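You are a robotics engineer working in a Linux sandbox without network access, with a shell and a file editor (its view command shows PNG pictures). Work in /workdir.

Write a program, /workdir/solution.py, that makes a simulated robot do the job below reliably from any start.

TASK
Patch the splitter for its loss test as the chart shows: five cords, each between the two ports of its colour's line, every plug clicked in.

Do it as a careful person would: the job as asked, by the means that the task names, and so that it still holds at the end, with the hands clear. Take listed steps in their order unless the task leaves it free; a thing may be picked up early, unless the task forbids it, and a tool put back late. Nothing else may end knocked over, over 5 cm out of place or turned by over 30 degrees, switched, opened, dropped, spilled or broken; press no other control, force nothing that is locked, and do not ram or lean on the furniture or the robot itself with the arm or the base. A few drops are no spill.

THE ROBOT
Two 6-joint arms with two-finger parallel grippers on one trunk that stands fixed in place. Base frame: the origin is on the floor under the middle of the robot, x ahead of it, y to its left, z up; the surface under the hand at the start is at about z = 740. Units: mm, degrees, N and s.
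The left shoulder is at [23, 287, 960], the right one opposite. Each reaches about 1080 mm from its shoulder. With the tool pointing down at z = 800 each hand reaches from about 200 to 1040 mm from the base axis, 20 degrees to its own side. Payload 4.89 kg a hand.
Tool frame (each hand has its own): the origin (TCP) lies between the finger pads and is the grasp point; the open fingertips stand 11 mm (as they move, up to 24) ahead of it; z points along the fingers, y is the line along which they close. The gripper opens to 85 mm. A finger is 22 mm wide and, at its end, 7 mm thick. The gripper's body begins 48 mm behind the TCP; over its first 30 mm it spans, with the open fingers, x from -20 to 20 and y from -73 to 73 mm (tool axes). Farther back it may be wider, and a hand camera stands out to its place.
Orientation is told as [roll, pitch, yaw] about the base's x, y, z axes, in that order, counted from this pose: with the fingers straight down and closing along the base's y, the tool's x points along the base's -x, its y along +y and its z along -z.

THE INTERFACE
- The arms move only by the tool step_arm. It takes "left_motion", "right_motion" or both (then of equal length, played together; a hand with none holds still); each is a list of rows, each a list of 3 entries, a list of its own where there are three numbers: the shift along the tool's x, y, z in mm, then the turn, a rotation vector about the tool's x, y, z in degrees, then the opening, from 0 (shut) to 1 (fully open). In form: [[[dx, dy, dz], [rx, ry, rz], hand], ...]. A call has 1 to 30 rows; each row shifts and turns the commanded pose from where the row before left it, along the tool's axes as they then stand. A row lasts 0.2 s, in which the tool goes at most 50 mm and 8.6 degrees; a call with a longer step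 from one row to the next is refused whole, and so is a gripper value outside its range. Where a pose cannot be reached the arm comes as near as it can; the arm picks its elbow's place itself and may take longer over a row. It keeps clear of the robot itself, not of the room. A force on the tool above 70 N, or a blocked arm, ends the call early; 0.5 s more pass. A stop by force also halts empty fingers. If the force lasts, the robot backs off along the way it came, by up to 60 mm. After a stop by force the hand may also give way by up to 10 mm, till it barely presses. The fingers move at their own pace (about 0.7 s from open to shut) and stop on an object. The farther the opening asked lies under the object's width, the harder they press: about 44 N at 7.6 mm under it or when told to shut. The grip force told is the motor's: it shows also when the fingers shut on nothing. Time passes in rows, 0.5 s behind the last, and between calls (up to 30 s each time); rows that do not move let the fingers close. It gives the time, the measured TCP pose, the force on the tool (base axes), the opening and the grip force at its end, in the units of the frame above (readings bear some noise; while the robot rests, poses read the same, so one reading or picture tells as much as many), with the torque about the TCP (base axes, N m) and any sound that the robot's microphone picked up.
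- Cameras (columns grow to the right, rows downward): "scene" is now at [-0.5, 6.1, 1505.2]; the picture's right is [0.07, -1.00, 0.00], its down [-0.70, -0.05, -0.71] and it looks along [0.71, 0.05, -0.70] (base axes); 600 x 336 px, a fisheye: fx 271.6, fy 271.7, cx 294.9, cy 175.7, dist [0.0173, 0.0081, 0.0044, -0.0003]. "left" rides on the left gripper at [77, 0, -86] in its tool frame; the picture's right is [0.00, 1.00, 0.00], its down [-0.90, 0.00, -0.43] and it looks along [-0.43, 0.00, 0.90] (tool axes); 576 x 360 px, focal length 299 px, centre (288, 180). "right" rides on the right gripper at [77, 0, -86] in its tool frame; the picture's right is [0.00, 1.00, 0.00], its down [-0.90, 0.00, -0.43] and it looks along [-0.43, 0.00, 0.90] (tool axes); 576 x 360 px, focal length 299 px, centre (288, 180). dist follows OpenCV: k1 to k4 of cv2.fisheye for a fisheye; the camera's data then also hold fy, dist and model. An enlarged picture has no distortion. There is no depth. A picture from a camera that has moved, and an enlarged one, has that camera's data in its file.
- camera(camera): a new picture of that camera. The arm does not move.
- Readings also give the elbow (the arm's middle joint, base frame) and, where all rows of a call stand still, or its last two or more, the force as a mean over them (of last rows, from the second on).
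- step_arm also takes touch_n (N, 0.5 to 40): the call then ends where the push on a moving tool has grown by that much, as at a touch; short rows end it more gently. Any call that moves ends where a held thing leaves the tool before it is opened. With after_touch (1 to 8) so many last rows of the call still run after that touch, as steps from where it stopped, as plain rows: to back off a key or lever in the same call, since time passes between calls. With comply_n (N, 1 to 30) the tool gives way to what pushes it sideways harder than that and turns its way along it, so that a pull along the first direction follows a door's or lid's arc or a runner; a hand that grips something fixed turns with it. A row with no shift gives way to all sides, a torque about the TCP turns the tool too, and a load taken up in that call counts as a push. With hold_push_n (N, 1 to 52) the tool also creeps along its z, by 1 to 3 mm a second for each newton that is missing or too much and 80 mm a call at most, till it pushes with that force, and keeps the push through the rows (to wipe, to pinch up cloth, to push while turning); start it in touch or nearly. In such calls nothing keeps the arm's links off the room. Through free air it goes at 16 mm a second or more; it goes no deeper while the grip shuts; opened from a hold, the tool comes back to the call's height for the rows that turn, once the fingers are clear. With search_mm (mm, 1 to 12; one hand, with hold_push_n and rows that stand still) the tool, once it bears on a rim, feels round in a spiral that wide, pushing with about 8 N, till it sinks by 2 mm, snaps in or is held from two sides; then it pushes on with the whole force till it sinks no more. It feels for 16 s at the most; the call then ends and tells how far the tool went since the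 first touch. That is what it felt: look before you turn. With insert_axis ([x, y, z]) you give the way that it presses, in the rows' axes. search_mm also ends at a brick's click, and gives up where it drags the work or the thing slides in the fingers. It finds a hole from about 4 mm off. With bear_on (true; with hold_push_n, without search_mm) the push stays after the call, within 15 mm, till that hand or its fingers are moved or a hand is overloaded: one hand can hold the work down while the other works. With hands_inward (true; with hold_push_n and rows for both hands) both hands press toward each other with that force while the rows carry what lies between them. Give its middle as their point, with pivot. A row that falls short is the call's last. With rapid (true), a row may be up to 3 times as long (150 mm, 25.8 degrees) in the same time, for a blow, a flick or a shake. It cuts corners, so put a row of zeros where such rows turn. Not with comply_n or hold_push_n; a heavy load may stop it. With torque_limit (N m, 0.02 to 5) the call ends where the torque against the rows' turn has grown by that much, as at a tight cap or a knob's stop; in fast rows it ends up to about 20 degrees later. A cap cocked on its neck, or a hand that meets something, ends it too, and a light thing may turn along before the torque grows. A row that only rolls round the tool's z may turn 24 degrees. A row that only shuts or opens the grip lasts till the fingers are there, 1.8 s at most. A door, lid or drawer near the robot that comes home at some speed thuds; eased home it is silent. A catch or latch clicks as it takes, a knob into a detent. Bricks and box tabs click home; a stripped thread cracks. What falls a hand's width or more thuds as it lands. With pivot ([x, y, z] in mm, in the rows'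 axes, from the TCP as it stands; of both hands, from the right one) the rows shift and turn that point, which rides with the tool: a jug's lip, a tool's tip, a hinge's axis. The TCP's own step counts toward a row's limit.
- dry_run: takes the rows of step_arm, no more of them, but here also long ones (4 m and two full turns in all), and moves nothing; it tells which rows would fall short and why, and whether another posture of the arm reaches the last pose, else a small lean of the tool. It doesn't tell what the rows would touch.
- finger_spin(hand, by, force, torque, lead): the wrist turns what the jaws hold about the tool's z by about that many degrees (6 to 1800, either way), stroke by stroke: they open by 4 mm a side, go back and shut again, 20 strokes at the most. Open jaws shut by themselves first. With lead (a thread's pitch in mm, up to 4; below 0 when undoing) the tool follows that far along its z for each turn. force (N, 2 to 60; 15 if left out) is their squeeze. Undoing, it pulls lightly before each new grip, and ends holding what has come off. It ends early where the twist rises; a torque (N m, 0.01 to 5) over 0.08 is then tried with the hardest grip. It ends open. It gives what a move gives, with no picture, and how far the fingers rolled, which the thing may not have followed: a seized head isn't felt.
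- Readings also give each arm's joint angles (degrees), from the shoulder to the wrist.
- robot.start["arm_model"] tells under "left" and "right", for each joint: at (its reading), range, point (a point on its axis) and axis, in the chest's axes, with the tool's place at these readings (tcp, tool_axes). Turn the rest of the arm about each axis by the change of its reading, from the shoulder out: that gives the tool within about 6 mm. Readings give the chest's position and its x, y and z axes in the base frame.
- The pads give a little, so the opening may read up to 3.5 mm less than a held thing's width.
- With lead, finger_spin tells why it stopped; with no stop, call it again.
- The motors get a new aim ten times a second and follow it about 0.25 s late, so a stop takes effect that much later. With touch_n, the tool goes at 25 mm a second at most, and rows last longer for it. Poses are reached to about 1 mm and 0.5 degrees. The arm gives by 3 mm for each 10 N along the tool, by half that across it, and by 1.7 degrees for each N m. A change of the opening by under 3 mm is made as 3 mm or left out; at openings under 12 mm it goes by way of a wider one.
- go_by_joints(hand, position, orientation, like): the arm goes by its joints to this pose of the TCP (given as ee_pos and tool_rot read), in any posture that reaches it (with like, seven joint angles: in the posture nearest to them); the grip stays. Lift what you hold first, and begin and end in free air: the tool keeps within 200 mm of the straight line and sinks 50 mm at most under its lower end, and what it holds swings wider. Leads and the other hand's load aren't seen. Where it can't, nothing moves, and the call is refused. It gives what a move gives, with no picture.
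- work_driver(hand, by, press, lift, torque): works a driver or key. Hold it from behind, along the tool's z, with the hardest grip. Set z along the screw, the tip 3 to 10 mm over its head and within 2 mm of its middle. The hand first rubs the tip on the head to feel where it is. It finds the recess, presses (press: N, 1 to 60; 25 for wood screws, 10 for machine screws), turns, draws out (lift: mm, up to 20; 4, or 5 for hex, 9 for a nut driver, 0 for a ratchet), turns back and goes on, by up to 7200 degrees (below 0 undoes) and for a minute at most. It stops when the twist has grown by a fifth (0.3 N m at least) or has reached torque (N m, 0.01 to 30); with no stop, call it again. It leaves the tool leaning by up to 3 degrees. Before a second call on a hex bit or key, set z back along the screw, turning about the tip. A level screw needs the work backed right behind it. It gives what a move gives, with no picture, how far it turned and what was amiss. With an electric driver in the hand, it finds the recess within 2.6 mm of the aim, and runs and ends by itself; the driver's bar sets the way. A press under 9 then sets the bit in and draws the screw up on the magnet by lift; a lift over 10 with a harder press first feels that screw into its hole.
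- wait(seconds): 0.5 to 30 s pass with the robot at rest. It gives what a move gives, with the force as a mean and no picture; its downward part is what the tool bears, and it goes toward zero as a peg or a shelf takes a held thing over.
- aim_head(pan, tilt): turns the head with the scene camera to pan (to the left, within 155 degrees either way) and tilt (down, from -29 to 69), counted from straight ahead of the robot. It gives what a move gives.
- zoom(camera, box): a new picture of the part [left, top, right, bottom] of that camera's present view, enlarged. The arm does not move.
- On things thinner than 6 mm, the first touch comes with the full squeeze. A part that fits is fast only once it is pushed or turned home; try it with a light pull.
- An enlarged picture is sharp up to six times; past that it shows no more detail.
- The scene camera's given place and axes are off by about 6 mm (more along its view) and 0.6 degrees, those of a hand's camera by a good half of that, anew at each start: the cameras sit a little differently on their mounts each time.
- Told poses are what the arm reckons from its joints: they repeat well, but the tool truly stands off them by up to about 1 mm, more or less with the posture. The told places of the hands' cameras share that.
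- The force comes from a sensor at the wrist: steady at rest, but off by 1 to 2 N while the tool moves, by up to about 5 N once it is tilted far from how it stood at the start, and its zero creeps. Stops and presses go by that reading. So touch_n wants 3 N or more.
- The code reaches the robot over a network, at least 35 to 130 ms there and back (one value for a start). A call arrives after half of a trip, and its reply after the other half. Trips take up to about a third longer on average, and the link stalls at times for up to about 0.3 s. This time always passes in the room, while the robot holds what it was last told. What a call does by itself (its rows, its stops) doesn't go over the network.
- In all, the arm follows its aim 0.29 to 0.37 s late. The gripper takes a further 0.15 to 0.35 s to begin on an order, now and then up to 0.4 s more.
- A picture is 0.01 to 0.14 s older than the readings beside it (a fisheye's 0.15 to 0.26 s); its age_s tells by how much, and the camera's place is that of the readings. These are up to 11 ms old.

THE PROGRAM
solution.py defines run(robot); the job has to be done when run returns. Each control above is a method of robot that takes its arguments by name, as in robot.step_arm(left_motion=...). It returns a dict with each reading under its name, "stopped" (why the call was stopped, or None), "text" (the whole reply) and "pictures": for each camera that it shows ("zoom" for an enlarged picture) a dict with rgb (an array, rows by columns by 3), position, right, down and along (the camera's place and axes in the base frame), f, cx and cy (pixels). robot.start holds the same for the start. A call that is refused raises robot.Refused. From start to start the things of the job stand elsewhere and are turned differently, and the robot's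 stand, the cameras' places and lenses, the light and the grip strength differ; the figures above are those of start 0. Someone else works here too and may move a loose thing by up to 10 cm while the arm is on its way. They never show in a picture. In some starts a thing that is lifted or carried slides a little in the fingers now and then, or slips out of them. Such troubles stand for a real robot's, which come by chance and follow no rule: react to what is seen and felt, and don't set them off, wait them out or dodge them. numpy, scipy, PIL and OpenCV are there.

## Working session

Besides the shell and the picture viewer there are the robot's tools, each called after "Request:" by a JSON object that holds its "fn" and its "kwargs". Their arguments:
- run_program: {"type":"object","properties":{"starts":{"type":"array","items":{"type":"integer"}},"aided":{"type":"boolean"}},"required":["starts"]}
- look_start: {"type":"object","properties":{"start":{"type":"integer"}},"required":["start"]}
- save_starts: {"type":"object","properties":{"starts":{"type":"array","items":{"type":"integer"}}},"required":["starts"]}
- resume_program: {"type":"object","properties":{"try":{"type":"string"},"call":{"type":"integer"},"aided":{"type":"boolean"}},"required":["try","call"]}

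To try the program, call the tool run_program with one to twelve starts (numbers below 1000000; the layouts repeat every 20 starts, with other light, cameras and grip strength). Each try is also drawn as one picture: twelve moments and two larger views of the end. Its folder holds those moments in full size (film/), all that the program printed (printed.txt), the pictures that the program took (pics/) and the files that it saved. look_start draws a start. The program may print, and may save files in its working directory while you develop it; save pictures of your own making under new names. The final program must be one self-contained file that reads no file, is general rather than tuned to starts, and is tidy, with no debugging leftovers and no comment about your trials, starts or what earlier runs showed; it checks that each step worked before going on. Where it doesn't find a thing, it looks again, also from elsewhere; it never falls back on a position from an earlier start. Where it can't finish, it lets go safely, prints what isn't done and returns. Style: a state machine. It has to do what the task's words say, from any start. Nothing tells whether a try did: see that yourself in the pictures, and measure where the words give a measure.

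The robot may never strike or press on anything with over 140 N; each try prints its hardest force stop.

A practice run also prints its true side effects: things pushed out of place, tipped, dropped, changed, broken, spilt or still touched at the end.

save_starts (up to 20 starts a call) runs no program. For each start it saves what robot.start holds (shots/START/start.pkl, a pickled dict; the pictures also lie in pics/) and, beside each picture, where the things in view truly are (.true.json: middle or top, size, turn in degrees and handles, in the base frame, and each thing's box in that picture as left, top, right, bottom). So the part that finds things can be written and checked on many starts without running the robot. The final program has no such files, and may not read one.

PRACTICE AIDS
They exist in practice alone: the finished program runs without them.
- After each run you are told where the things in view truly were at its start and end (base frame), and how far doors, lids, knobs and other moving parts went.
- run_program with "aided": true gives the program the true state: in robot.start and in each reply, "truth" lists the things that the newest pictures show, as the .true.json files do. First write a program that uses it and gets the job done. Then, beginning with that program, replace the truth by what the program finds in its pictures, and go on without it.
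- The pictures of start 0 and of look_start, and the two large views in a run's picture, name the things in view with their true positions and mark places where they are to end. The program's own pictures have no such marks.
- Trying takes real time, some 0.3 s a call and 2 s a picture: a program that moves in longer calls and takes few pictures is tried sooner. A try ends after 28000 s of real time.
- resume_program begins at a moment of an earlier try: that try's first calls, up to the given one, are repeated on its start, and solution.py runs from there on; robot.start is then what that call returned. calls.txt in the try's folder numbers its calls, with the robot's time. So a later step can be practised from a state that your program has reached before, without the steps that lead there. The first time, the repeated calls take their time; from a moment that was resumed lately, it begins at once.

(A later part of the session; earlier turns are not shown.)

```bash
cd /workdir && sed -n 1,420p src/f_job.py
```

```text
class Job:
    """The state machine. Each state is a method that returns the next state, or None at the end."""

    def __init__(self, robot):
        self.robot = robot
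        self.hands = [Hand(robot, "left"), Hand(robot, "right")]
        self.head = View(robot.start["pictures"]["scene"])
        self.head_mount = np.zeros(6)
        self.bench = BENCH_Z
        self.depth = None               # from the ports to the bench's front edge
        self.ports = None
        self.yaw = 0.0                  # the way into the ports
        self.chart = None               # colour -> its two ports
        self.done = set()               # ports with a plug that is home
        self.clicked = set()            # those in which it was heard to click
        self.pressed_again = set()
        self.in_doubt = False           # whether a plug may have been left half in a port
        self.shots = []                 # the head's last (view, masks) of the bench
        self.loose = []
        self.tried = []                 # where plugs were gone for since the last one went in
        self.obstacles = []             # points on the plugs round the chosen one
        self.phantoms = []              # what the head took for plugs, wrongly
        self.idle_rounds = self.rounds = 0
        self.parked = set()             # colours of the cords that were laid aside
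        self.on_side = []               # colours of the plugs found on their side since the last one went in
        self.hand = self.plug = self.port = None
        self.errand = None              # the state that follows a good grasp
        self.entry = self.grip_at = 0.0     # where along the plug the fingers come down, and shut
        self.held = self.held_bias = None   # the plug's pose in the tool's frame

    def run(self):
        state = self.survey
        while state is not None:
            try:
                state = state()
            except (Setback, self.robot.Refused, *BAD_FIT) as trouble:
                print("Setback:", trouble)
                state = None if state == self.finish else self.recover
        self.report()

    def report(self):
        if self.chart is None:
            print("Not done: the ports or the chart were not found, so no cord is patched.")
        elif len(self.done) < len(PORT_NAMES):
            print("Not done:", ", ".join(f"{self.colour_of(port)} plug into {name}"
                                         for port, name in enumerate(PORT_NAMES) if port not in self.done))
        else:
            print("Done: all five cords are patched.")

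    # ---- the bench

    def ahead(self, points):
        """How far points lie in front of the row of ports."""
        return (self.ports.mean(0) - points) @ heading(self.yaw)

    def aside(self, points):
        """How far points lie to the left of the middle of the row of ports."""
        return (points - self.ports.mean(0)) @ heading(self.yaw + 90.0)

    def spot(self, ahead, aside, height=0.0):
        middle = self.above(self.ports.mean(0), height)
        return (middle - np.multiply.outer(ahead, heading(self.yaw))
                + np.multiply.outer(aside, heading(self.yaw + 90.0)))

    def above(self, point, height):
        return point * FLAT + (self.bench + height) * UP

    def before_boxes(self, points):
        """Whether points lie before or behind the boxes, rather than beside the row."""
        left, right = self.aside(self.ports[[0, -1]])
        return (self.aside(points) < left + 130.0) & (self.aside(points) > right - 100.0)

    def colour_of(self, port):
        return next(colour for colour, pair in self.chart.items() if port in pair)

    def partner(self, port):
        return sum(self.chart[self.colour_of(port)]) - port

    def seated(self, port, hand=None):
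        """The pose of a plug that is home in a port."""
        mouth, yaw = hand.ports[port] if hand else (self.ports[port], self.yaw)
        return Plug(self.colour_of(port), mouth - (BODY_LENGTH - HOME_DEPTH) * heading(yaw), euler(0.0, 0.0, yaw))

    def fixtures(self):
        """Points on the boxes, the ports and the plugs in them, which the gripper must keep off."""
        aside = np.arange(self.aside(self.ports[-1]) - 36.0, self.aside(self.ports[0]) + 56.0, 4.0)
        flanks = [self.spot(-np.arange(PORT_JUT, 110.0, 4.0), end, 90.0) for end in aside[[0, -1]]]
        mouths = [self.ports + side * heading(self.yaw + 90.0) + 7.0 * UP for side in (-7.0, 0.0, 7.0)]
        return np.vstack([self.spot(-PORT_JUT, aside, 90.0), *flanks, *mouths,
                          *(plug_corners(self.seated(port)) for port in self.done)])

    def serves(self, hand, port):
        return port in hand.ports and hand.spare_reach(self.above(self.seated(port).place, CARRY_HEIGHT)) > 8.0

    def reaches(self, hand, point):
        return hand.spare_reach(self.above(point, CARRY_HEIGHT)) > 12.0

    def covered(self, points, colours):
        """How surely the head last saw one of these colours at points; unseen points count a little."""
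        return np.nan_to_num(np.fmax.reduce([view.sample(sum(masks[colour] for colour in colours), points, np.nan)
                                             for view, masks in self.shots]), nan=0.2)

    def free_spot(self, hands, near, tether=None):
        """A bare place for a plug or the fingers, close to `near`, that all these hands reach."""
        spots = self.spot(*np.mgrid[76:self.depth - 60:12, -420:361:12]).reshape(-1, 3)
        spots = spots[[all(self.reaches(hand, spot + 15.0 * heading(self.yaw)) for hand in hands) for spot in spots]]
        if not len(spots):
            raise Setback("there is no spot within reach")
        room = np.mgrid[-24:37:4, -24:25:3, 2:43:20].reshape(3, -1).T @ euler(0.0, 0.0, self.yaw).T
        cost = 6000.0 * self.covered(spots[:, None] + room, COLOURS).mean(1)
        cost += np.linalg.norm((spots - near) * FLAT, axis=1)
        if tether is not None:
            cost += 8.0 * np.maximum(np.linalg.norm((spots - tether) * FLAT, axis=1) - 0.92 * CORD_LENGTH, 0.0)
        return spots[cost.argmin()]

    def free_lane(self, lanes, colour):
        """Of lanes for a cord, best first, the one at whose start other cords are least in the way."""
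        lanes = [lane for lane in lanes if self.reaches(self.hand, lane[0]) and self.reaches(self.hand, lane[-1])]
        if not lanes:
            raise Setback(f"there is no place for the {colour} cord within reach")
        room = np.mgrid[-20:110:3, -40:41:3, 2:3].reshape(3, -1).T
        rooms = np.array([lane[0] + room @ euler(0.0, 0.0, bearing(lane[1] - lane[0])).T for lane in lanes])
        clutter = self.covered(rooms, [other for other in COLOURS if other != colour]).mean(1)
        return lanes[np.argmin(clutter + np.linspace(0.0, 0.025, len(lanes)))]

    # ---- pictures

    def bench_colour(self, view, fallback=None):
        colours = view.sample(view.rgb, self.spot(*np.mgrid[5:280:4, -400:400:4]), -1e4).reshape(-1, 3)
        colours = colours[colours.min(1) >= 0.0]
        if len(colours) < 40:
            return pale_colour(view.rgb) if fallback is None else fallback
        light = colours.sum(1)
        return np.median(colours[light >= np.percentile(light, 55)], 0)

    def aim_head(self, pan, tilt):
        self.robot.aim_head(pan=pan, tilt=tilt)
        self.head = View(self.robot.camera(camera="scene")["pictures"]["scene"])

    def head_look(self, target, times):
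        """An enlarged head picture round a point."""
        local = self.head.local(target)
        off_axis = math.atan2(norm(local[:2]), local[2])
        middle = self.head.centre + self.head.f * off_axis * local[:2] / (norm(local[:2]) + 1e-9)
        size = np.array(self.head.rgb.shape[1::-1])
        half = min(size[0] / 2.0 / times, size[1] / 2.0)
        middle = np.clip(middle, half, size - half)
        box = [int(round(edge)) for edge in np.concatenate([middle - half, middle + half])]
        view = View(self.robot.zoom(camera="scene", box=box)["pictures"]["zoom"])
        view.correct((self.head_mount.reshape(2, 3) @ self.head.axes.T @ view.told_axes).ravel())
        return view

    def scan_bench(self):
        """Parks the hands and takes the head's pictures of the bench."""
        self.park_both()
        self.shots = []
        for ahead, aside in ((130.0, 230.0), (130.0, -60.0), (100.0, -300.0)):
            view = self.head_look(self.spot(ahead, aside), 4.2)
            white = self.bench_colour(view)
            if self.depth is None:
                light = view.sample(view.rgb[..., 1], self.spot(*np.mgrid[200:420, 0:150:3]), 0.0)
                self.depth = 200.0 + np.argmax(np.median(light, 1) < 0.65 * white[1])
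            self.shots.append((view, colour_masks(view, white, 0.5)))

    def hand_shot(self, hand, target, times):
        view = hand.look(target, times)
        return view, colour_masks(view, self.bench_colour(view, hand.white))

    def find_loose(self, view, masks):
        def allowed(points):
            raised = view.on_plane(view.project(points), self.ports.mean(0))
            clear = ((self.ahead(points) > np.where(self.before_boxes(points), 0.0, -90.0))
                     & (self.ahead(points) < self.depth - 3.0) & (np.abs(self.aside(points)) < BENCH_HALF))
            for port, mouth in enumerate(self.ports):
                out = (mouth - raised) @ heading(self.yaw)
                beside = np.abs((mouth - raised) @ heading(self.yaw + 90.0))
                clear &= (out > 12.0) | (beside > 16.0)
                if port in self.done:
                    clear &= (out > 40.0) | (beside > 7.0)
            return clear

        return find_plugs(view, masks, self.bench, allowed)

    def wanted(self, colour):
        return sum(port not in self.done for port in self.chart[colour])

    def keep_best(self, plugs):
        """Keeps, of what was taken for plugs, as many of each colour as there must be."""
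        self.loose = []
        for plug in sorted(plugs, key=lambda plug: -plug.score):
            if (sum(other.colour == plug.colour for other in self.loose) < self.wanted(plug.colour)
                    and not any(overlaps(plug, other) for other in self.loose)):
                self.loose.append(plug)

    def park(self, hand):
        """Takes a hand up and to its own side, out of the head's view of the bench."""
        rest = np.array([520.0, 480.0 * hand.sign, self.bench + 260.0])
        if norm(hand.place - rest) > 10.0:
            if hand.place[2] < self.bench + BOX_HEIGHT:
                hand.rise(hand.within_reach(self.above(hand.place, BOX_HEIGHT + 30.0)))
                hand.rise(hand.within_reach(self.above(hand.place, 240.0)))
            try:
                hand.go(rest, (0.0, 0.0, 0.0))
            except Setback:
                hand.go_by_joints(rest)

    def park_both(self):
        for hand in self.hands:
            self.park(hand)

    # ---- states: getting to know the bench

    def survey(self):
        """Finds the row of ports and reads the chart, with the head."""
        self.park_both()
        self.ports, self.head_mount = None, np.zeros(6)
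        for pan, tilt, times in ((0, 42, 2.5), (0, 46, 3.0), (10, 44, 2.5), (-10, 44, 2.5), (0, 38, 2.0)):
            self.aim_head(pan, tilt)
            if self.ports is None:
                middle = self.head.on_plane(self.head.centre, UP * self.bench)
                self.ports = find_port_row(self.head_look(middle, times))
            if self.ports is None:
                continue
            self.yaw = bearing(self.ports[1] - self.ports[-1]) - 90.0
            for aside, zoom in ((0.0, 4.0), (130.0, 4.5), (-130.0, 4.5), (0.0, 2.8)):
                self.chart = self.chart or read_chart(self.head_look(self.spot(-250.0, aside, 170.0), zoom))
            if self.chart:
                print("Chart:", ", ".join(f"{colour} {PORT_NAMES[first]} to {PORT_NAMES[second]}"
                                          for colour, (first, second) in self.chart.items()))
                return self.measure_ports
        raise Setback("the ports or the chart are not to be seen")

    def measure_ports(self):
        """Each hand measures the ports on its side; they then tell how the head's camera sits."""
        rough = self.ports
        for hand, boxes in zip(self.hands, ((0, 1), (2, 1))):
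            if not hand.ports:
                self.sight_ports(hand, boxes)
                self.park(hand)
                self.solve_ports(hand, rough, 10.0)
        self.merge_ports()
        head = View({"rgb": self.head.rgb, "f": 1000.0, "cx": 0.0, "cy": 0.0, "position": self.head.position,
                     **dict(zip(("right", "down", "along"), self.head.axes.T))})
        seen = head.project(rough + 10.0 * UP)

        def cost(mount):
            head.correct(mount)
            shown = head.project(self.ports + 7.5 * UP + 4.0 * heading(self.yaw))
            return np.concatenate([(shown - seen).ravel(), mount / [6.0, 6.0, 12.0, 0.6, 0.6, 0.6]])

        self.head_mount = least_squares(cost, np.zeros(6)).x
        return self.feel_bench

    def sight_ports(self, hand, boxes):
        """Takes pictures of two boxes' ports: from afar, from both sides, and as a plug meets them."""
        ports, slack = self.ports.copy(), 30.0
        hand.sightings, hand.grip = [], 1.0

        def sight(target, place, angles, times, posture_slack, needed=1):
            if hand.spare_reach(place, angles) < 8.0:
                return False
            hand.go(place, angles)
            view = hand.look(target, times)
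            hand.white = self.bench_colour(view) if hand.white is None else hand.white
            pairs = name_frames(find_frames(view, hand.white, self.yaw), ports, slack)
            pairs = [(port, corners) for port, corners in pairs if BOX_OF_PORT[port] in boxes]
            if len(pairs) >= needed:
                hand.sightings.append((view, posture_slack, pairs))
            return len(pairs) >= needed

        for box in boxes:
            members = [port for port, its_box in enumerate(BOX_OF_PORT) if its_box == box]
            middle = (ports[members[0]] + ports[members[-1]]) / 2.0
            for distance, pitch, times in ((225.0, -28.0, 1.8), (200.0, -40.0, 1.4), (240.0, -15.0, 1.8)):
                angles = (self.yaw, pitch, 0.0)
                if sight(middle, hand.facing(middle, distance, angles), angles, times, 0.5,
                         len(members) if box == boxes[0] else 3):
                    break
            else:
                raise Setback(f"the {hand.side} hand does not see the ports of a box")
            ports += (ports_of(self.bundle(hand, ports, 10.0)[1]) - ports)[members].mean(0)
            slack = 14.0
        for swing in (30.0, -30.0):
            middle, angles = ports[3 - int(hand.sign)], (self.yaw + swing, -25.0, 0.0)
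            sight(middle, hand.facing(middle, 205.0, angles), angles, 2.2, 0.5)
        ports = ports_of(self.bundle(hand, ports, 10.0)[1])
        level, low = (self.yaw, 0.0, 0.0), False
        groups = [group for group in PORT_GROUPS if BOX_OF_PORT[group[0]] in boxes]
        for group in groups[::-int(hand.sign)]:
            middle = ports[list(group)].mean(0)
            place = middle - 52.0 * heading(self.yaw) + 27.0 * UP
            if not low and hand.spare_reach(place, level) >= 8.0:
                hand.go(place + 50.0 * UP - 10.0 * heading(self.yaw), level)
                low = True
            sight(middle, place, level, 2.7, 0.12)

    def bundle(self, hand, rough, height_slack):
        firsts = [BOX_OF_PORT.index(box) for box in range(3)]
        return adjust_bundle(hand.sightings, np.c_[rough[firsts], np.full(3, self.yaw)], height_slack)

    def solve_ports(self, hand, rough, height_slack):
        mount, boxes, disagreement = self.bundle(hand, rough, height_slack)
        if disagreement > 0.8:
            raise Setback(f"the {hand.side} hand's views of the ports disagree")
        seen = {BOX_OF_PORT[port] for _, _, pairs in hand.sightings for port, _ in pairs}
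        hand.mount = mount
        hand.ports = {port: (mouth, boxes[BOX_OF_PORT[port], 3])
                      for port, mouth in enumerate(ports_of(boxes)) if BOX_OF_PORT[port] in seen}

    def merge_ports(self):
        self.ports = np.array([np.mean([hand.ports[port][0] for hand in self.hands if port in hand.ports], 0)
                               for port in range(len(PORT_NAMES))])
        self.yaw = bearing(self.ports[1] - self.ports[-1]) - 90.0
        self.bench = self.ports[:, 2].mean() - PORT_HEIGHT

    def feel_bench(self):
        """Each hand feels for the bench's height, which settles that of the ports."""
        self.scan_bench()
        for hand in self.hands:
            spot = self.free_spot([hand], self.spot(60.0, 120.0 * hand.sign))
            hand.grip = STRADDLE / FULL_OPENING
            level = (self.yaw, 0.0, 0.0)
            hand.follow([(self.above(spot, 150.0), level), (self.above(spot, TIP_AHEAD + 14.0), level)], 30.0)
            felt = hand.feel_down(self.bench - 3.0)
            self.park(hand)
            if abs(felt - self.bench) > 3.0:
                raise Setback(f"the {hand.side} hand did not meet the bench where it should be")
            self.solve_ports(hand, self.ports * FLAT + (felt + PORT_HEIGHT) * UP, 0.3)
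            hand.bench = felt
        self.merge_ports()
        return self.look

    # ---- states: one plug after the other

    def look(self):
        """Finds the loose plugs with the head."""
        if len(self.done) == len(PORT_NAMES) or self.in_doubt or any(hand.popped for hand in self.hands):
            return self.verify
        self.idle_rounds, self.rounds = self.idle_rounds + 1, self.rounds + 1
        if self.idle_rounds > PATIENCE or self.rounds > 6 * PATIENCE:
            return self.finish
        self.scan_bench()
        self.keep_best(plug for shot in self.shots for plug in self.find_loose(*shot)
                       if not any(plug.colour == other.colour and overlaps(plug, other) for other in self.phantoms))
        sure = [plug.colour for plug in self.loose if plug.score > 0.7]
        enough = all(sure.count(colour) >= min(self.wanted(colour), 2 - (colour in self.parked)) for colour in COLOURS)
        return self.choose if enough else self.search

    def search(self):
        """Looks from above, with the hands' cameras, for plugs that the head does not make out."""
        found = list(self.loose)
        for hand in self.hands:
            for aside in (300.0, 100.0):
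                target = self.spot(130.0, aside * hand.sign)
                place = self.spot(110.0 + 40.0 * (self.idle_rounds % 2), aside * hand.sign, 230.0)
                hand.go(hand.within_reach(place), (self.yaw, 0.0, 0.0))
                found += self.find_loose(*self.hand_shot(hand, target, 1.3))
            self.park(hand)
        self.keep_best(found)
        return self.choose

    def in_the_way(self, colour):
        """The colours of the cords still to be laid aside lest this one, once patched, cover their plugs."""
        left, right = self.aside(self.ports[sorted(self.chart[colour])])
        return {plug.colour for plug in self.loose for point in plug.at([-12.0, 12.0])
                if right - 28.0 < self.aside(point) < left + 28.0 and self.ahead(point) < BELLY
                and self.wanted(plug.colour) == 2} - self.parked - {colour}

    def choose(self):
        """Picks the next plug, its port and what is to be done with it.

        A cord that is begun is finished first. The others follow from right to left, each after those
        that are in its way; one of these that cannot be patched yet itself is laid aside. A hand whose
        wrist would have to go the long way round, and so wind a loop into the cord, is second choice.
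        """
        queue = sorted({plug.colour for plug in self.loose}, key=lambda colour: -max(self.chart[colour]))
        options = []
        for plug in self.loose:
            due = plug.colour in (self.in_the_way(queue[0]) or queue[:1])
            if self.wanted(plug.colour) == 1:
                cost, errand = 0.0, self.carry
            elif self.in_the_way(plug.colour):
                cost, errand = 2.0 if due else 6.0, self.lay_aside
            else:
                cost, errand = 2.0 if due else 4.0, self.lay_out
            port = max(set(self.chart[plug.colour]) - self.done)
            others = [plug_corners(other) for other in self.loose if other is not plug]
            cramped = fouls(self.above(plug.place, 1.0), plug.yaw, np.vstack([self.fixtures(), *others]), 2.0)
            cost += self.aside(plug.place) / 1000.0 + 0.5 * cramped
            cost += 0.7 * self.tries_at(plug) + 3.0 * (plug.score < 0.7)
            for hand in self.hands:
                if self.reaches(hand, plug.place):
                    suits = hand.sign < 0.0 if errand == self.lay_aside else self.serves(hand, port)
                    winds = errand == self.carry and hand.nearest_yaw(plug.place, plug.yaw + 15.0) < self.yaw - 45.0
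                    options.append((cost + 1.5 * (not suits) + 1.0 * winds - 1e-4 * hand.spare_reach(plug.place),
                                    plug, port, hand, errand))
        if not options:
            raise Setback("no loose plug is to be seen within reach")
        _, self.plug, self.port, self.hand, self.errand = min(options, key=lambda option: option[0])
        return self.inspect

    def tries_at(self, plug):
        return sum(norm(plug.place - place) < 20.0 for place in self.tried)

    def inspect(self):
        """Looks at the chosen plug from two places, and works out where the fingers can take it."""
        hand, rough = self.hand, self.plug
        tries = self.tries_at(rough)
        self.tried.append(rough.place)
        hand.grip = STRADDLE / FULL_OPENING
        place = hand.within_reach(max((self.above(rough.at(0.0, side), 170.0) for side in (80.0, -80.0)),
                                      key=hand.spare_reach))
        hand.go(place, (hand.nearest_yaw(place, rough.yaw), 0.0, 0.0))
        aslant = self.hand_shot(hand, rough.at(5.0), 2.4)
        seen = self.find_loose(*aslant)
        near = [plug for plug in seen if plug.colour == rough.colour and norm(plug.place - rough.place) < 30.0]
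        guess = min(near, key=lambda plug: norm(plug.place - rough.place) - 30.0 * plug.score, default=rough)
        place = hand.within_reach(self.above(guess.at(GRIP_ALONG), BOX_HEIGHT + 30.0))
```

```bash
cd /workdir && sed -n 420,900p src/f_job.py
```

```text
        place = hand.within_reach(self.above(guess.at(GRIP_ALONG), BOX_HEIGHT + 30.0))
        hand.go(place, (hand.nearest_yaw(place, guess.yaw), 0.0, 0.0))
        in_line = self.hand_shot(hand, guess.at(5.0), 2.3)
        fits = [fit_plug([aslant, in_line], guess, (5.0, 5.0, 5.0, 10.0, 15.0, 10.0))]
        if fits[0].score < 0.5 or not near:
            fits += [fit_plug([aslant, in_line], guess.on_nose(dip), (5.0, 5.0, 5.0, 10.0, 15.0, 10.0))
                     for dip in (20.0, 40.0)]
        plug = self.plug = max(fits, key=lambda fit: fit.score)
        if plug.score < 0.5:
            if not near:
                self.phantoms.append(rough)
            raise Setback(f"the {plug.colour} plug is not where it was seen")
        if -4.0 < plug.dip < 2.0:
            plug.axes = euler(0.0, 0.0, plug.yaw)
        gap = plug.at([0.0, BODY_LENGTH])[:, 2].min() - BODY_HALF[1] - hand.bench
        if gap < 2.5:                   # less than a cord: it rests on the bench
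            plug.place = in_line[0].on_plane(in_line[0].project(plug.place), plug.place - gap * UP)
        self.obstacles = [plug_corners(other) for other in seen if other is not guess and other.score > 0.6]
        ways = self.ways_to_take(plug, [aslant, in_line])
        if tries % (len(ways) + 1) == len(ways):
            return self.inspect_cord
        self.entry, self.grip_at = ways[tries % (len(ways) + 1)]
        return self.grasp

    def inspect_cord(self):
        """Finds a place on its cord by which a plug that leaves the fingers no room can be drawn out."""
        hand, plug = self.hand, self.plug
        shots = []
        for aside in (-50.0, 50.0):
            place = hand.within_reach(self.above(plug.at(-50.0, aside), 190.0))
            hand.go(place, (hand.nearest_yaw(place, plug.yaw), 0.0, 0.0))
            shots.append(self.hand_shot(hand, plug.at(-70.0), 1.2))
        course = trace_cord(shots, plug)
        options = []
        for step in range(1, len(course) - 2):
            point, yaw = course[step][0], bearing(course[step - 1][0] - course[step + 2][0])
            along = -BOOT_LENGTH - 6.0 * (step + 1)
            if point[2] < self.bench + 25.0 and self.has_room(point, yaw):
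                beside = Plug(plug.colour, point, euler(0.0, 0.0, yaw)).at(*np.mgrid[-12:13:2, -14:15:2])
                clutter = min(view.sample(sum(masks[colour] for colour in COLOURS), beside).mean()
                              for view, masks in shots)
                options.append((60.0 * clutter + step, along, point, yaw))
        if not options:
            raise Setback(f"the fingers have no room round the {plug.colour} plug or its cord")
        _, along, point, yaw = min(options, key=lambda option: option[0])
        self.plug = Plug(plug.colour, point - along * heading(yaw), euler(0.0, 0.0, yaw))   # as if it lay straight
        self.entry = self.grip_at = along
        return self.grasp

    def has_room(self, point, yaw):
        """Whether the fingers can come down round a point."""
        tips = self.above(point, 1.0)
        return (self.reaches(self.hand, tips) and not fouls(tips, yaw, self.fixtures(), 2.5)
                and not fouls(tips, yaw, self.obstacles, 0.0))

    def ways_to_take(self, plug, shots):
        """Pairs of places along the plug, best first: where to come down, and where to shut.

        From ahead of the nose the fingers push a crossing cord off the body. By its boot a plug
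        can only be moved to a better place.
        """
        along = np.arange(-50.0, 60.0)
        crossed = cords_across(shots, plug, along)

        def is_bare(at):
            return not crossed[np.abs(along - at) <= FINGER_HALF + 1.5].any()

        forward, backward = GRIP_ALONG + np.arange(0.0, 46.0, 3.0), np.arange(-15.0, -31.0, -3.0)
        swept = forward[np.cumprod([self.has_room(plug.at(at), plug.yaw) for at in forward]).astype(bool)]
        boot = [at for at in backward if self.has_room(plug.at(at), plug.yaw)]
        ways = ([(at, GRIP_ALONG) for at in swept if is_bare(at)][:1] + [(at, at) for at in boot if is_bare(at)][:1]
                + [(at, at) for at in swept[:1]] + [(at, at) for at in boot[:1]])
        return list(dict.fromkeys(ways))

    def grasp(self):
        """Comes down round the plug, shuts the fingers and checks what they hold."""
        hand, plug = self.hand, self.plug
        place = self.above(plug.at(self.entry), TIP_AHEAD + 13.0)
        lean = -4.0 if self.ahead(place) < 56.0 else 0.0        # lifts the gripper's front over the boxes
        angles = np.array([hand.nearest_yaw(place, plug.yaw), lean, 0.0])
        place += TIP_AHEAD * math.sin(math.radians(lean)) * heading(plug.yaw)
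        hand.go(self.above(place, CARRY_HEIGHT), angles, 25.0)
        hand.go(place, angles, 10.0, touch_n=TUG)
        hand.settle(place, angles)
        felt = hand.feel_down(hand.bench)
        if felt > max(hand.bench + 4.5, plug.place[2]):
            raise Setback(f"the fingers came down on something beside the {plug.colour} plug")
        hand.shift((0.9 + max(hand.force[2], 0.0) / ARM_STIFFNESS) * UP, 2.0)
        if self.entry != self.grip_at:
            hand.shift((self.grip_at - self.entry) * heading(plug.yaw), 4.0, touch_n=TUG)
        hand.set_opening(0.0)
        if hand.opening > 10.2 and hand.tips < hand.bench + 3.0:        # a cord beside the plug is caught
            hand.set_opening(STRADDLE)
            hand.shift((hand.bench + 3.5 - hand.tips) * UP, 2.0)
            hand.set_opening(0.0)
        if not hand.holding:
            raise Setback(f"the fingers shut on nothing at the {plug.colour} plug")
        if abs(felt - hand.bench) < 1.2:
            plug.place[2] += felt - hand.bench
        self.held = hand.in_tool(Plug(plug.colour, plug.place, euler(0.0, plug.dip, hand.angles[0])))
        self.held.place[1] = 0.0
        self.held_bias = None
        if self.errand == self.lay_aside:
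            return self.errand
        if self.grip_at == GRIP_ALONG and 7.0 < hand.opening <= ON_SIDE:
            self.on_side.append(plug.colour)
            if self.on_side.count(plug.colour) > 1:
                return self.roll_over
        if (self.grip_at == GRIP_ALONG and ON_SIDE < hand.opening < 10.2 and self.serves(hand, self.port)
                and self.see_held() and self.can_insert()):
            return self.errand
        return self.lay_aside if self.errand == self.lay_out else self.move_aside

    def see_held(self):
        """Measures how the plug sits in the fingers. The first picture is the later ones' reference."""
        hand = self.hand
        view = hand.look(hand.in_room(self.held).at(8.0), 3.0)
        guess = hand.in_room(self.held)
        face = find_top_face(view, guess, hand.white)
        if face is None:
            return False
        plug, left_over = fit_held(view, guess, face, self.held_bias)
        self.held = hand.in_tool(plug)
        if self.held_bias is None:
            self.held_bias = left_over
        return True

    def levelling_pitch(self):
        """The tool's pitch that makes the held plug level."""
        return -math.degrees(math.asin(self.held.axes[2, 0]))

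    def can_insert(self):
        """Whether the plug is held well enough, with its nose free, to be pushed home."""
        grip_along = self.held.place[0]
        return -5.0 < grip_along < 3.0 and self.held.place[2] < 26.0 and -24.0 < self.levelling_pitch() < 10.0

    def carry_to(self, goal, yaw):
        """Lifts the plug and takes it over `goal`, round the boxes; a cord that goes taut stops it."""
        hand = self.hand
        start, goal = self.above(hand.place, CARRY_HEIGHT), self.above(goal, CARRY_HEIGHT)
        clear = start + min(self.ahead(start) - STAND_OFF, 0.0) * heading(self.yaw)
        hand.follow([(start, None), (clear, None), (goal, (hand.nearest_yaw(goal, yaw), 0.0, 0.0))], 15.0, touch_n=TUG)

    def carry(self):
        mouth, yaw = self.hand.ports[self.port]
        self.carry_to(mouth - STAND_OFF * heading(yaw), yaw)
        return self.insert

    def lift_into(self, lanes):
        """Lifts the held cord out from among the others, and lowers it along a lane, free plug first."""
        hand = self.hand
        lane = self.free_lane(lanes, self.held.colour)
        over = hand.place - 90.0 * heading(hand.angles[0])
        over = self.spot(np.clip(self.ahead(over), 110.0, self.depth - 110.0), self.aside(over), HANG_HEIGHT)
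        hand.follow([(self.above(hand.place, CARRY_HEIGHT), None), (hand.within_reach(over), None)], 15.0, touch_n=TUG)
        steps = np.diff(lane, axis=0)
        ways = np.cumsum(np.linalg.norm(steps, axis=1))
        poses = [(hand.within_reach(self.above(point, max(PAY_OUT - way, CARRY_HEIGHT))),
                  (hand.nearest_yaw(point, bearing(step)), 0.0, 0.0))
                 for point, step, way in zip(lane[1:], steps, ways) if way > 50.0]
        hand.go(hand.within_reach(self.above(poses[0][0], HANG_HEIGHT)), poses[0][1], 15.0, touch_n=TUG)
        hand.follow(poses + [(self.above(lane[-1], CARRY_HEIGHT), None)], 15.0, touch_n=TUG)

    def lay_out(self):
        """Brings the held plug before its port such that its mate comes to lie near the bench's front."""
        aside = self.aside(self.ports[self.port])
        self.lift_into([curve(self.spot(self.depth - 68.0, aside + offset), self.spot(self.depth - 105.0, aside),
                              self.spot(STAND_OFF, aside)) for offset in np.arange(240.0, 100.0, -20.0)])
        return self.insert

    def lay_aside(self):
        """Lays the held cord where it is out of the way."""
        self.lift_into([curve(*(self.spot(*point) for point in lane)) for lane in PARKING_LANES])
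        self.parked.add(self.held.colour)
        return self.lay_down

    def insert(self):
        """Offers the plug to its port; where it meets the rim, it tries close by."""
        hand = self.hand
        mouth, yaw = hand.ports[self.port]
        way = heading(yaw)
        for attempt, (left, up) in enumerate(AIM_OFFSETS):
            if attempt % 3 == 0:
                hand.go(self.above(mouth - STAND_OFF * way, CARRY_HEIGHT), None, 10.0)
                if not (hand.holding and self.see_held() and self.can_insert()):
                    raise Setback(f"the {self.held.colour} plug has moved in the fingers")
            angles = np.array([yaw, np.clip(self.levelling_pitch(), -18.0, 3.0), 0.0])
            place = (mouth + left * heading(yaw + 90.0) + up * UP - 5.0 * way
                     - tool_axes(*angles) @ self.held.at(BODY_LENGTH))
            if attempt % 3 == 0:
                hand.follow([(self.above(place - 10.0 * way, CARRY_HEIGHT), angles), (place - 6.0 * way, angles)],
                            10.0, touch_n=TUG)
            hand.go(place, angles, 3.0)
            hand.settle(place, angles)
            self.in_doubt = True
            if self.press_home(2.0):
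                return self.release
            if self.depth_in_port() > HOME_DEPTH - 3.0:         # deep without a click: it slid in the fingers
                home = self.seated(self.port, hand)
                out = standing_out(hand.look(home.at(8.0), 3.0), home)
                if out < HOME_DEPTH - 2.5:
                    self.plug = Plug(home.colour, home.at(-out), home.axes)
                    return self.press_again
                self.draw_back()
                break
            self.draw_back()
        raise Setback(f"the {self.held.colour} plug does not go into port {PORT_NAMES[self.port]}")

    def depth_in_port(self):
        mouth, yaw = self.hand.ports[self.port]
        return float((self.hand.in_room(self.held).at(BODY_LENGTH) - mouth) @ heading(yaw))

    def draw_back(self):
        self.hand.shift(-(max(self.depth_in_port(), 0.0) + 8.0) * heading(self.yaw), 3.0)

    def press_home(self, rim_depth):
        """Pushes the held plug along its port as far as it goes, and eases off; tells whether it clicked.

        Up to `rim_depth` the plug may be on the port's rim, so it is pushed only lightly.
        """
        hand = self.hand
        way, ease = heading(hand.ports[self.port][1]), hand.force
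        hand.shift((HOME_DEPTH + 1.0 - self.depth_in_port()) * way, 1.5, touch_n=TOUCH)
        clicked, trail = "snap" in hand.reply["text"], []
        for _ in range(18):
            trail.append((self.depth_in_port(), float((ease - hand.force) @ way)))
            stopped = hand.shift(2.0 * way, 1.0)
            clicked = clicked or "snap" in hand.reply["text"]
            depth, push = self.depth_in_port(), float((ease - hand.force) @ way)
            slack = [deep for deep, force in trail if force < push - (3.0 if clicked else 10.0)]
            halted = bool(slack) and depth - slack[-1] < 0.6
            enough = 10.0 if clicked else PROBE_PUSH if depth < rim_depth else HARDEST_PUSH - 12.0
            if (stopped or push > HARDEST_PUSH - 7.0 or (halted and push > enough)
                    or depth > HOME_DEPTH + (1.5 if clicked else 2.5)):
                break
        hand.shift((hand.force - ease) / ARM_STIFFNESS * [1.0, 1.0, 0.5], 2.0)
        return clicked

    def release(self):
        self.done.add(self.port)
        self.clicked.add(self.port)
        self.tried, self.phantoms, self.on_side, self.idle_rounds, self.in_doubt = [], [], [], 0, False
        print(f"The {self.held.colour} plug has clicked into {PORT_NAMES[self.port]}.")
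        return self.leave_port

    def leave_port(self):
        self.hand.set_opening(STRADDLE)
        self.hand.shift(20.0 * UP - 5.0 * heading(self.yaw), 10.0)
        return self.look

    def move_aside(self):
        """Takes the held plug to a bare spot; a cord that is plugged at its other end is drawn out straight."""
        hand, mate = self.hand, self.partner(self.port)
        hands = [hand] if self.serves(hand, self.port) else self.hands
        if mate in self.done:
            tail = self.seated(mate).at(-BOOT_LENGTH)
            spot = self.free_spot(hands, self.spot(self.depth - 75.0, self.aside(tail) + 250.0), tail)
            yaw = self.yaw + math.copysign(125.0, self.aside(spot) - self.aside(tail))
        else:
            spot, yaw = self.free_spot(hands, hand.place), hand.angles[0]
        self.carry_to(spot + self.held.place[0] * heading(yaw), yaw)
        return self.lay_down

    def roll_over(self):
        """Lays a plug that keeps to its side on its broad face.

        The hand rolls toward the robot, past the bench's front edge. It first goes farther than
        needed, since the cord springs back.
        """
        hand, mate = self.hand, self.partner(self.port)
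        tail = self.seated(mate).at(-BOOT_LENGTH) if mate in self.done else None
        aside = self.aside(hand.place) if tail is None else self.aside(tail) + 200.0
        spot = self.free_spot([hand], self.spot(self.depth - 100.0, aside), tail)
        spot = self.spot(max(self.ahead(spot), self.depth - 120.0), self.aside(spot))
        self.carry_to(spot, self.yaw + 90.0)
        yaw = hand.angles[0]

        def rolled(roll, height):
            return self.above(spot, height) - TIP_AHEAD * tool_axes(yaw, 0.0, roll)[:, 2], (yaw, 0.0, roll)

        try:
            hand.follow([rolled(roll, ROLL_HEIGHT) for roll in (-35.0, -70.0, -105.0, -60.0)] + [rolled(-60.0, 40.0)],
                        15.0, touch_n=2.0 * TUG)
            hand.shift(-23.0 * UP, 3.0, touch_n=TOUCH)
            hand.set_opening(STRADDLE)
            hand.shift(-25.0 * hand.axes[:, 2], 25.0)
        finally:
            hand.follow([(self.above(hand.place, ROLL_HEIGHT), None), rolled(0.0, ROLL_HEIGHT)], 15.0)
        return self.look

    def lay_down(self):
        """Lowers what the fingers hold onto the bench, clear of the ports, and lets go."""
        hand = self.hand
        if hand.tips > self.bench + 20.0 and self.before_boxes(hand.place):
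            hand.shift(min(self.ahead(hand.place) - STAND_OFF, 0.0) * heading(self.yaw), 10.0, touch_n=TUG)
        hand.shift(min(self.bench + 12.0 - hand.tips, 0.0) * UP, 10.0, touch_n=TUG)
        hand.feel_down(hand.bench)
        hand.shift((1.0 if hand.opening > ON_SIDE else 6.0) * UP, 2.0)       # a twisted cord needs room to turn
        hand.set_opening(STRADDLE)
        return self.look

    # ---- states: checking, backing off and ending

    def verify(self):
        """Looks at every port. A plug that stands out is pressed again or, if that was in vain, drawn out."""
        standing = []
        self.park_both()
        if any(hand.popped for hand in self.hands):
            self.clicked.clear()
        for hand, groups in zip(self.hands, (PORT_GROUPS[:2], PORT_GROUPS[2:])):
            hand.popped = False
            for group in groups:
                middle = np.mean([self.seated(port, hand).place for port in group], 0)
                hand.go(hand.within_reach(self.above(middle, BOX_HEIGHT + 45.0)), (self.yaw, 0.0, 0.0))
                view, masks = self.hand_shot(hand, middle, 2.6)
                self.done.difference_update(group)
                for port in group:
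                    plug = self.seated(port, hand)
                    out = standing_out(view, plug)
                    plug.place = plug.at(-out)
                    if not shows_plug(view, masks, plug):
                        self.pressed_again.discard(port)
                    elif out < 1.4 or port in self.clicked & self.pressed_again:
                        self.done.add(port)
                    else:
                        standing.append((port, hand, plug))
            self.park(hand)
        self.in_doubt = bool(standing)
        if not standing:
            return self.finish if len(self.done) == len(PORT_NAMES) else self.look
        self.port, self.hand, self.plug = standing[0]
        angles, place = np.array([self.plug.yaw, 0.0, 0.0]), self.plug.at(SHOULDER_GRIP - 2.0)
        self.hand.grip = STRADDLE / FULL_OPENING
        self.hand.follow([(self.above(place, BOX_HEIGHT + 45.0), angles), (self.above(place, CARRY_HEIGHT), angles)])
        self.hand.settle(self.above(place, CARRY_HEIGHT), angles)
        return self.draw_out if self.port in self.pressed_again else self.press_again

    def take_in_port(self, along):
        """Shuts the fingers on a plug that stands in its port, at this place along it."""
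        hand, plug = self.hand, self.plug
        hand.set_opening(STRADDLE)
        hand.go(plug.at(along, 0.0, TIP_AHEAD - 5.0), (plug.yaw, 0.0, 0.0), 3.0, touch_n=2.0 * TUG)
        hand.set_opening(0.0)
        if not hand.holding:
            raise Setback(f"the fingers did not get hold of the {plug.colour} plug in port {PORT_NAMES[self.port]}")
        self.held = hand.in_tool(plug)

    def press_again(self):
        """Takes the boot of a plug that stands out of its port, and pushes on the back of its body."""
        self.pressed_again.add(self.port)
        self.take_in_port(SHOULDER_GRIP - 2.0)
        self.held.place = self.held.at(-2.0)        # the fingers slide up to the body first
        return self.release if self.press_home(-2.0) else self.leave_port

    def draw_out(self):
        """Takes a plug that is stuck in its port out again, to be laid down and taken anew."""
        self.take_in_port(-2.0)
        self.draw_back()
        raise Setback(f"the {self.plug.colour} plug was stuck in port {PORT_NAMES[self.port]}")

    def recover(self):
        """Puts down what is held, frees the fingers and starts over with a new look."""
        self.idle_rounds += 1
        if self.idle_rounds > PATIENCE:
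            return self.finish
        if any(hand.bench is None for hand in self.hands):
            return self.survey
        if self.hand is None:
            return self.look
        if self.hand.holding:
            snagged = self.hand.reply["stopped"] is not None
            return self.lay_down if snagged else self.move_aside
        self.hand.set_opening(STRADDLE)
        return self.look

    def finish(self):
        """Lets go of everything and takes both hands clear."""
        if self.hand is not None and self.hand.holding:
            self.lay_down()
        for hand in self.hands:
            self.park(hand)
            hand.set_opening(FULL_OPENING)
        return None


def run(robot):
    Job(robot).run()
```

```bash
cd /workdir && cat runs/031_start154/printed.txt; ls runs/031_start154 runs/032_start154 | head -60; cat dev/hook.py dev/mkres.sh dev/build.sh
```

```text
Chart: yellow LASER to IN, blue 1 to A, orange 2 to B, green 3 to C, brown 4 to D
The brown plug has clicked into D.
The brown plug has clicked into 4.
The green plug has clicked into C.
Setback: the green plug is not where it was seen
The orange plug has clicked into B.
The orange plug has clicked into 2.
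Setback: the fingers have no room round the green plug or its cord
Setback: the yellow plug does not go into port IN
Setback: the fingers have no room round the green plug or its cord
Not done: yellow plug into LASER, yellow plug into IN, blue plug into 1, green plug into 3, blue plug into A
runs/031_start154:
calls.txt
film
film.png
pics
printed.txt
solution.py

runs/032_start154:
calls.txt
film
film.png
log.txt
pics
printed.txt
solution.py
start.pkl
state_0057.pkl


import pickle as _pk, time as _time
_last = {}
import builtins as _bi
_logf = open('log.txt', 'w')
def _log(*a, **k): _bi.print(*a, **k, file=_logf, flush=True)
def print(*a, **k):
    _log(*a, **k)
    if str(a[0]).startswith(('Done', 'Not done')): _bi.print(*a, **k)
def _r(v, n=1): return np.round(np.array(v, float), n).tolist()
def _truth(colour, near):
    tr = [t for t in _last.get('truth', []) if t['name'] == colour + ' cord plug']
    if not tr: return None
    return min(tr, key=lambda t: norm(np.array(t['centre']) - near))
def _ts(t): return '' if t is None else f"T {t['centre']} y{wrap(t['yaw'] + 90):.0f} t{t['tilt']} {t['foot_top_z']}"
class _Spy:
    def __init__(s, r): s._r = r; s.start = r.start; s.Refused = r.Refused; s.n = _BASE
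    def __getattr__(s, k):
        def call(**kw):
            o = getattr(s._r, k)(**kw); s.n += 1; _last['n'] = s.n
            if 'pictures' in o and o['pictures']: _last['truth'] = o.get('truth', [])
            if 'clock' in o: _last['t'] = o['clock']
            for l in o.get('text', '').split('\n'):
                if l.startswith('heard') and 'snap' not in l: print('   !', s.n, l)
            st = o.get('stopped')
            if st and not ('touch_n' in kw and kw['touch_n'] == TOUCH and 'push' in st + 'push' and 'left the' not in st): print('   !', s.n, st[:150])
            return o
        return call
def _wrap(name, before=None, after=None):
    orig = getattr(Job, name)
    def f(self, *a):
        if before: before(self, *a)
        out = None
        try:
            out = orig(self, *a); return out
        finally:
            if after: after(self, out, *a)
    f.__name__ = name
    setattr(Job, name, f)
def _save(self):
    print('--- call', _last.get('n'), 't', _last.get('t'))
    d = {k: v for k, v in self.__dict__.items() if k in ('ports', 'yaw', 'chart', 'done', 'head_mount', 'depth', 'bench', 'parked', 'clicked')}
    d['hands'] = [{k: getattr(h, k) for k in ('mount', 'white', 'ports', 'bench', 'posture', 'correction', 'pictures', 'camera_axes')} for h in self.hands]
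    _pk.dump(d, open(f"state_{_last['n']:04d}.pkl", 'wb'))
_wrap('look', _save)
_wrap('solve_ports', None, lambda s, o, h, *a: print('ports', h.side, _r(h.mount, 2), [_r(h.ports[p][0]) for p in (0, 1, 6) if p in h.ports], [len(x[2]) for x in h.sightings], 'z', _r(a[0][0, 2] - PORT_HEIGHT)))
_wrap('search', lambda s: print('SEARCH', [(p.colour[:2], round(275 - s.aside(p.place)), round(s.ahead(p.place)), round(float(p.score), 2)) for p in s.loose if p.score <= 0.7], len(s.loose) + len(s.done)))
_wrap('choose', None, lambda s, o: o and print('>>>', s.plug.colour, PORT_NAMES[s.port], s.hand.side, s.errand.__name__, 'a', round(s.ahead(s.plug.place)), 'r', round(275 - s.aside(s.plug.place)), 'min', round(float(min(p.score for p in s.loose)), 2)))
_wrap('inspect', None, lambda s, o: print('  fit', _r(s.plug.at(2.0)), 'y', round(s.plug.yaw), 'dip', round(s.plug.dip), 's', round(float(s.plug.score), 2), _ts(_truth(s.plug.colour, s.plug.place)), 'way', s.entry, s.grip_at))
_wrap('grasp', None, lambda s, o: print('  grasp', _last['n'], 'tips', _r(s.hand.tips - s.hand.bench), 'op', s.hand.opening, o and o.__name__))
def _seen(s, o):
    t = _truth(s.held.colour, s.hand.place)
    print('  held', _last['n'], o, _r(s.held.place), 'p', round(s.levelling_pitch(), 1), '' if t is None else f"T {_r((np.array(t['centre']) - s.hand.place) @ s.hand.axes + [2, 0, 0])} t{t['tilt']}")
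_wrap('see_held', None, _seen)
_trail = []
_sh = Hand.shift
def _shift(h, *a, **k):
    o = _sh(h, *a, **k)
    j = _last.get('job')
    if j: _trail.append('%.1f/%.0f%s' % (j.depth_in_port(), (_last['ease'] - h.force) @ heading(j.yaw), '*' * ('snap' in h.reply['text'])))
    return o
Hand.shift = _shift
def _pb(s, *a): _trail.clear(); _last['job'] = s; _last['ease'] = s.hand.force
def _pa(s, o, *a):
    _last['job'] = None
    print('  press', _last['n'], o, ' '.join(_trail), 'off', _r((s.hand.in_room(s.held).at(BODY_LENGTH) - s.hand.ports[s.port][0])[1:]), 'F', _r(s.hand.force, 0))
_wrap('press_home', _pb, _pa)
_wrap('inspect_cord', None, lambda s, o: print('  cord', _last['n'], s.entry, _r(s.plug.at(s.entry)), round(s.plug.yaw)))
_wrap('press_again', lambda s: print('  PRESS AGAIN', _last['n']))
_wrap('draw_out', lambda s: print('  DRAW OUT', _last['n']))
_wrap('lay_down', None, lambda s, o: print('  laid', _last['n'], _r(s.hand.place, 0)))
_fl = Job.free_lane
def _free_lane(s, *a):
    lane = _fl(s, *a); print('  lane', _last['n'], 'r', round(275 - s.aside(lane[0])), '->', round(275 - s.aside(lane[-1]))); return lane
Job.free_lane = _free_lane
_fp = fit_plug
_fits = []
def fit_plug(shots, guess, *a, **k):
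    out = _fp(shots, guess, *a, **k)
    _fits.append(dict(n=_last['n'], views=[(v.rgb.astype(np.uint8), v.f, v.centre, v.position, v.axes) for v, m in shots], guess=(guess.colour, guess.place, guess.axes), truth=_truth(guess.colour, guess.place), bench=_last['J'].hand.bench, white=_last['J'].hand.white, ports=_last['J'].ports))
    _pk.dump(_fits, open('fits.pkl', 'wb'))
    return out
_so = standing_out
def standing_out(v, home):
    out = _so(v, home); print(' out', home.colour[:3], round(out, 1), end=';'); return out
_BASE = 0
def run(robot):
    spy = _Spy(robot); _last["n"] = _BASE
    if _RESUME:
        s0 = _pk.load(open(_RESUME.rsplit('/', 1)[0] + '/start.pkl', 'rb'))
        spy.start = {**s0, **{k: v for k, v in robot.start.items() if k != 'pictures' and 'joint' not in k}}
    else: s0 = dict(robot.start)
    _pk.dump(s0, open('start.pkl', 'wb'))
    job = _last['J'] = Job(spy)
    if _RESUME:
        d = _pk.load(open(_RESUME, 'rb'))
        for h, hd in zip(job.hands, d.pop('hands')): h.correction = np.zeros(3); h.pictures = 0; h.__dict__.update(hd); h.grip = STRADDLE / FULL_OPENING; h.read(spy.start)
        job.__dict__.update(d)
        job.head = View(robot.camera(camera='scene')['pictures']['scene'])
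        job.survey = job.look
    _PREP(job)
    job.run()
_RESUME = None
_PREP = lambda job: None
#!/bin/bash
# mkres.sh pkl base 'python prep lines'
cd /workdir; cat dev/hook.py > /tmp/h.py
cat >> /tmp/h.py <<F
_RESUME='/workdir/runs/$1'; _BASE=$2
_wrap('roll_over', lambda s: print('  ROLL', _last['n']), lambda s, o: print('  rolled', _last['n'], o and o.__name__, _r(s.hand.place, 0)))
def _PREP(job):
    job.hand = job.hands[1]
    $3
    job.clicked = set(job.done)
F
dev/build.sh /tmp/h.py
#!/bin/bash
cd /workdir; cat src/[a-f]_*.py $1 > solution.py; python3 -m py_compile solution.py && wc -l solution.py
```

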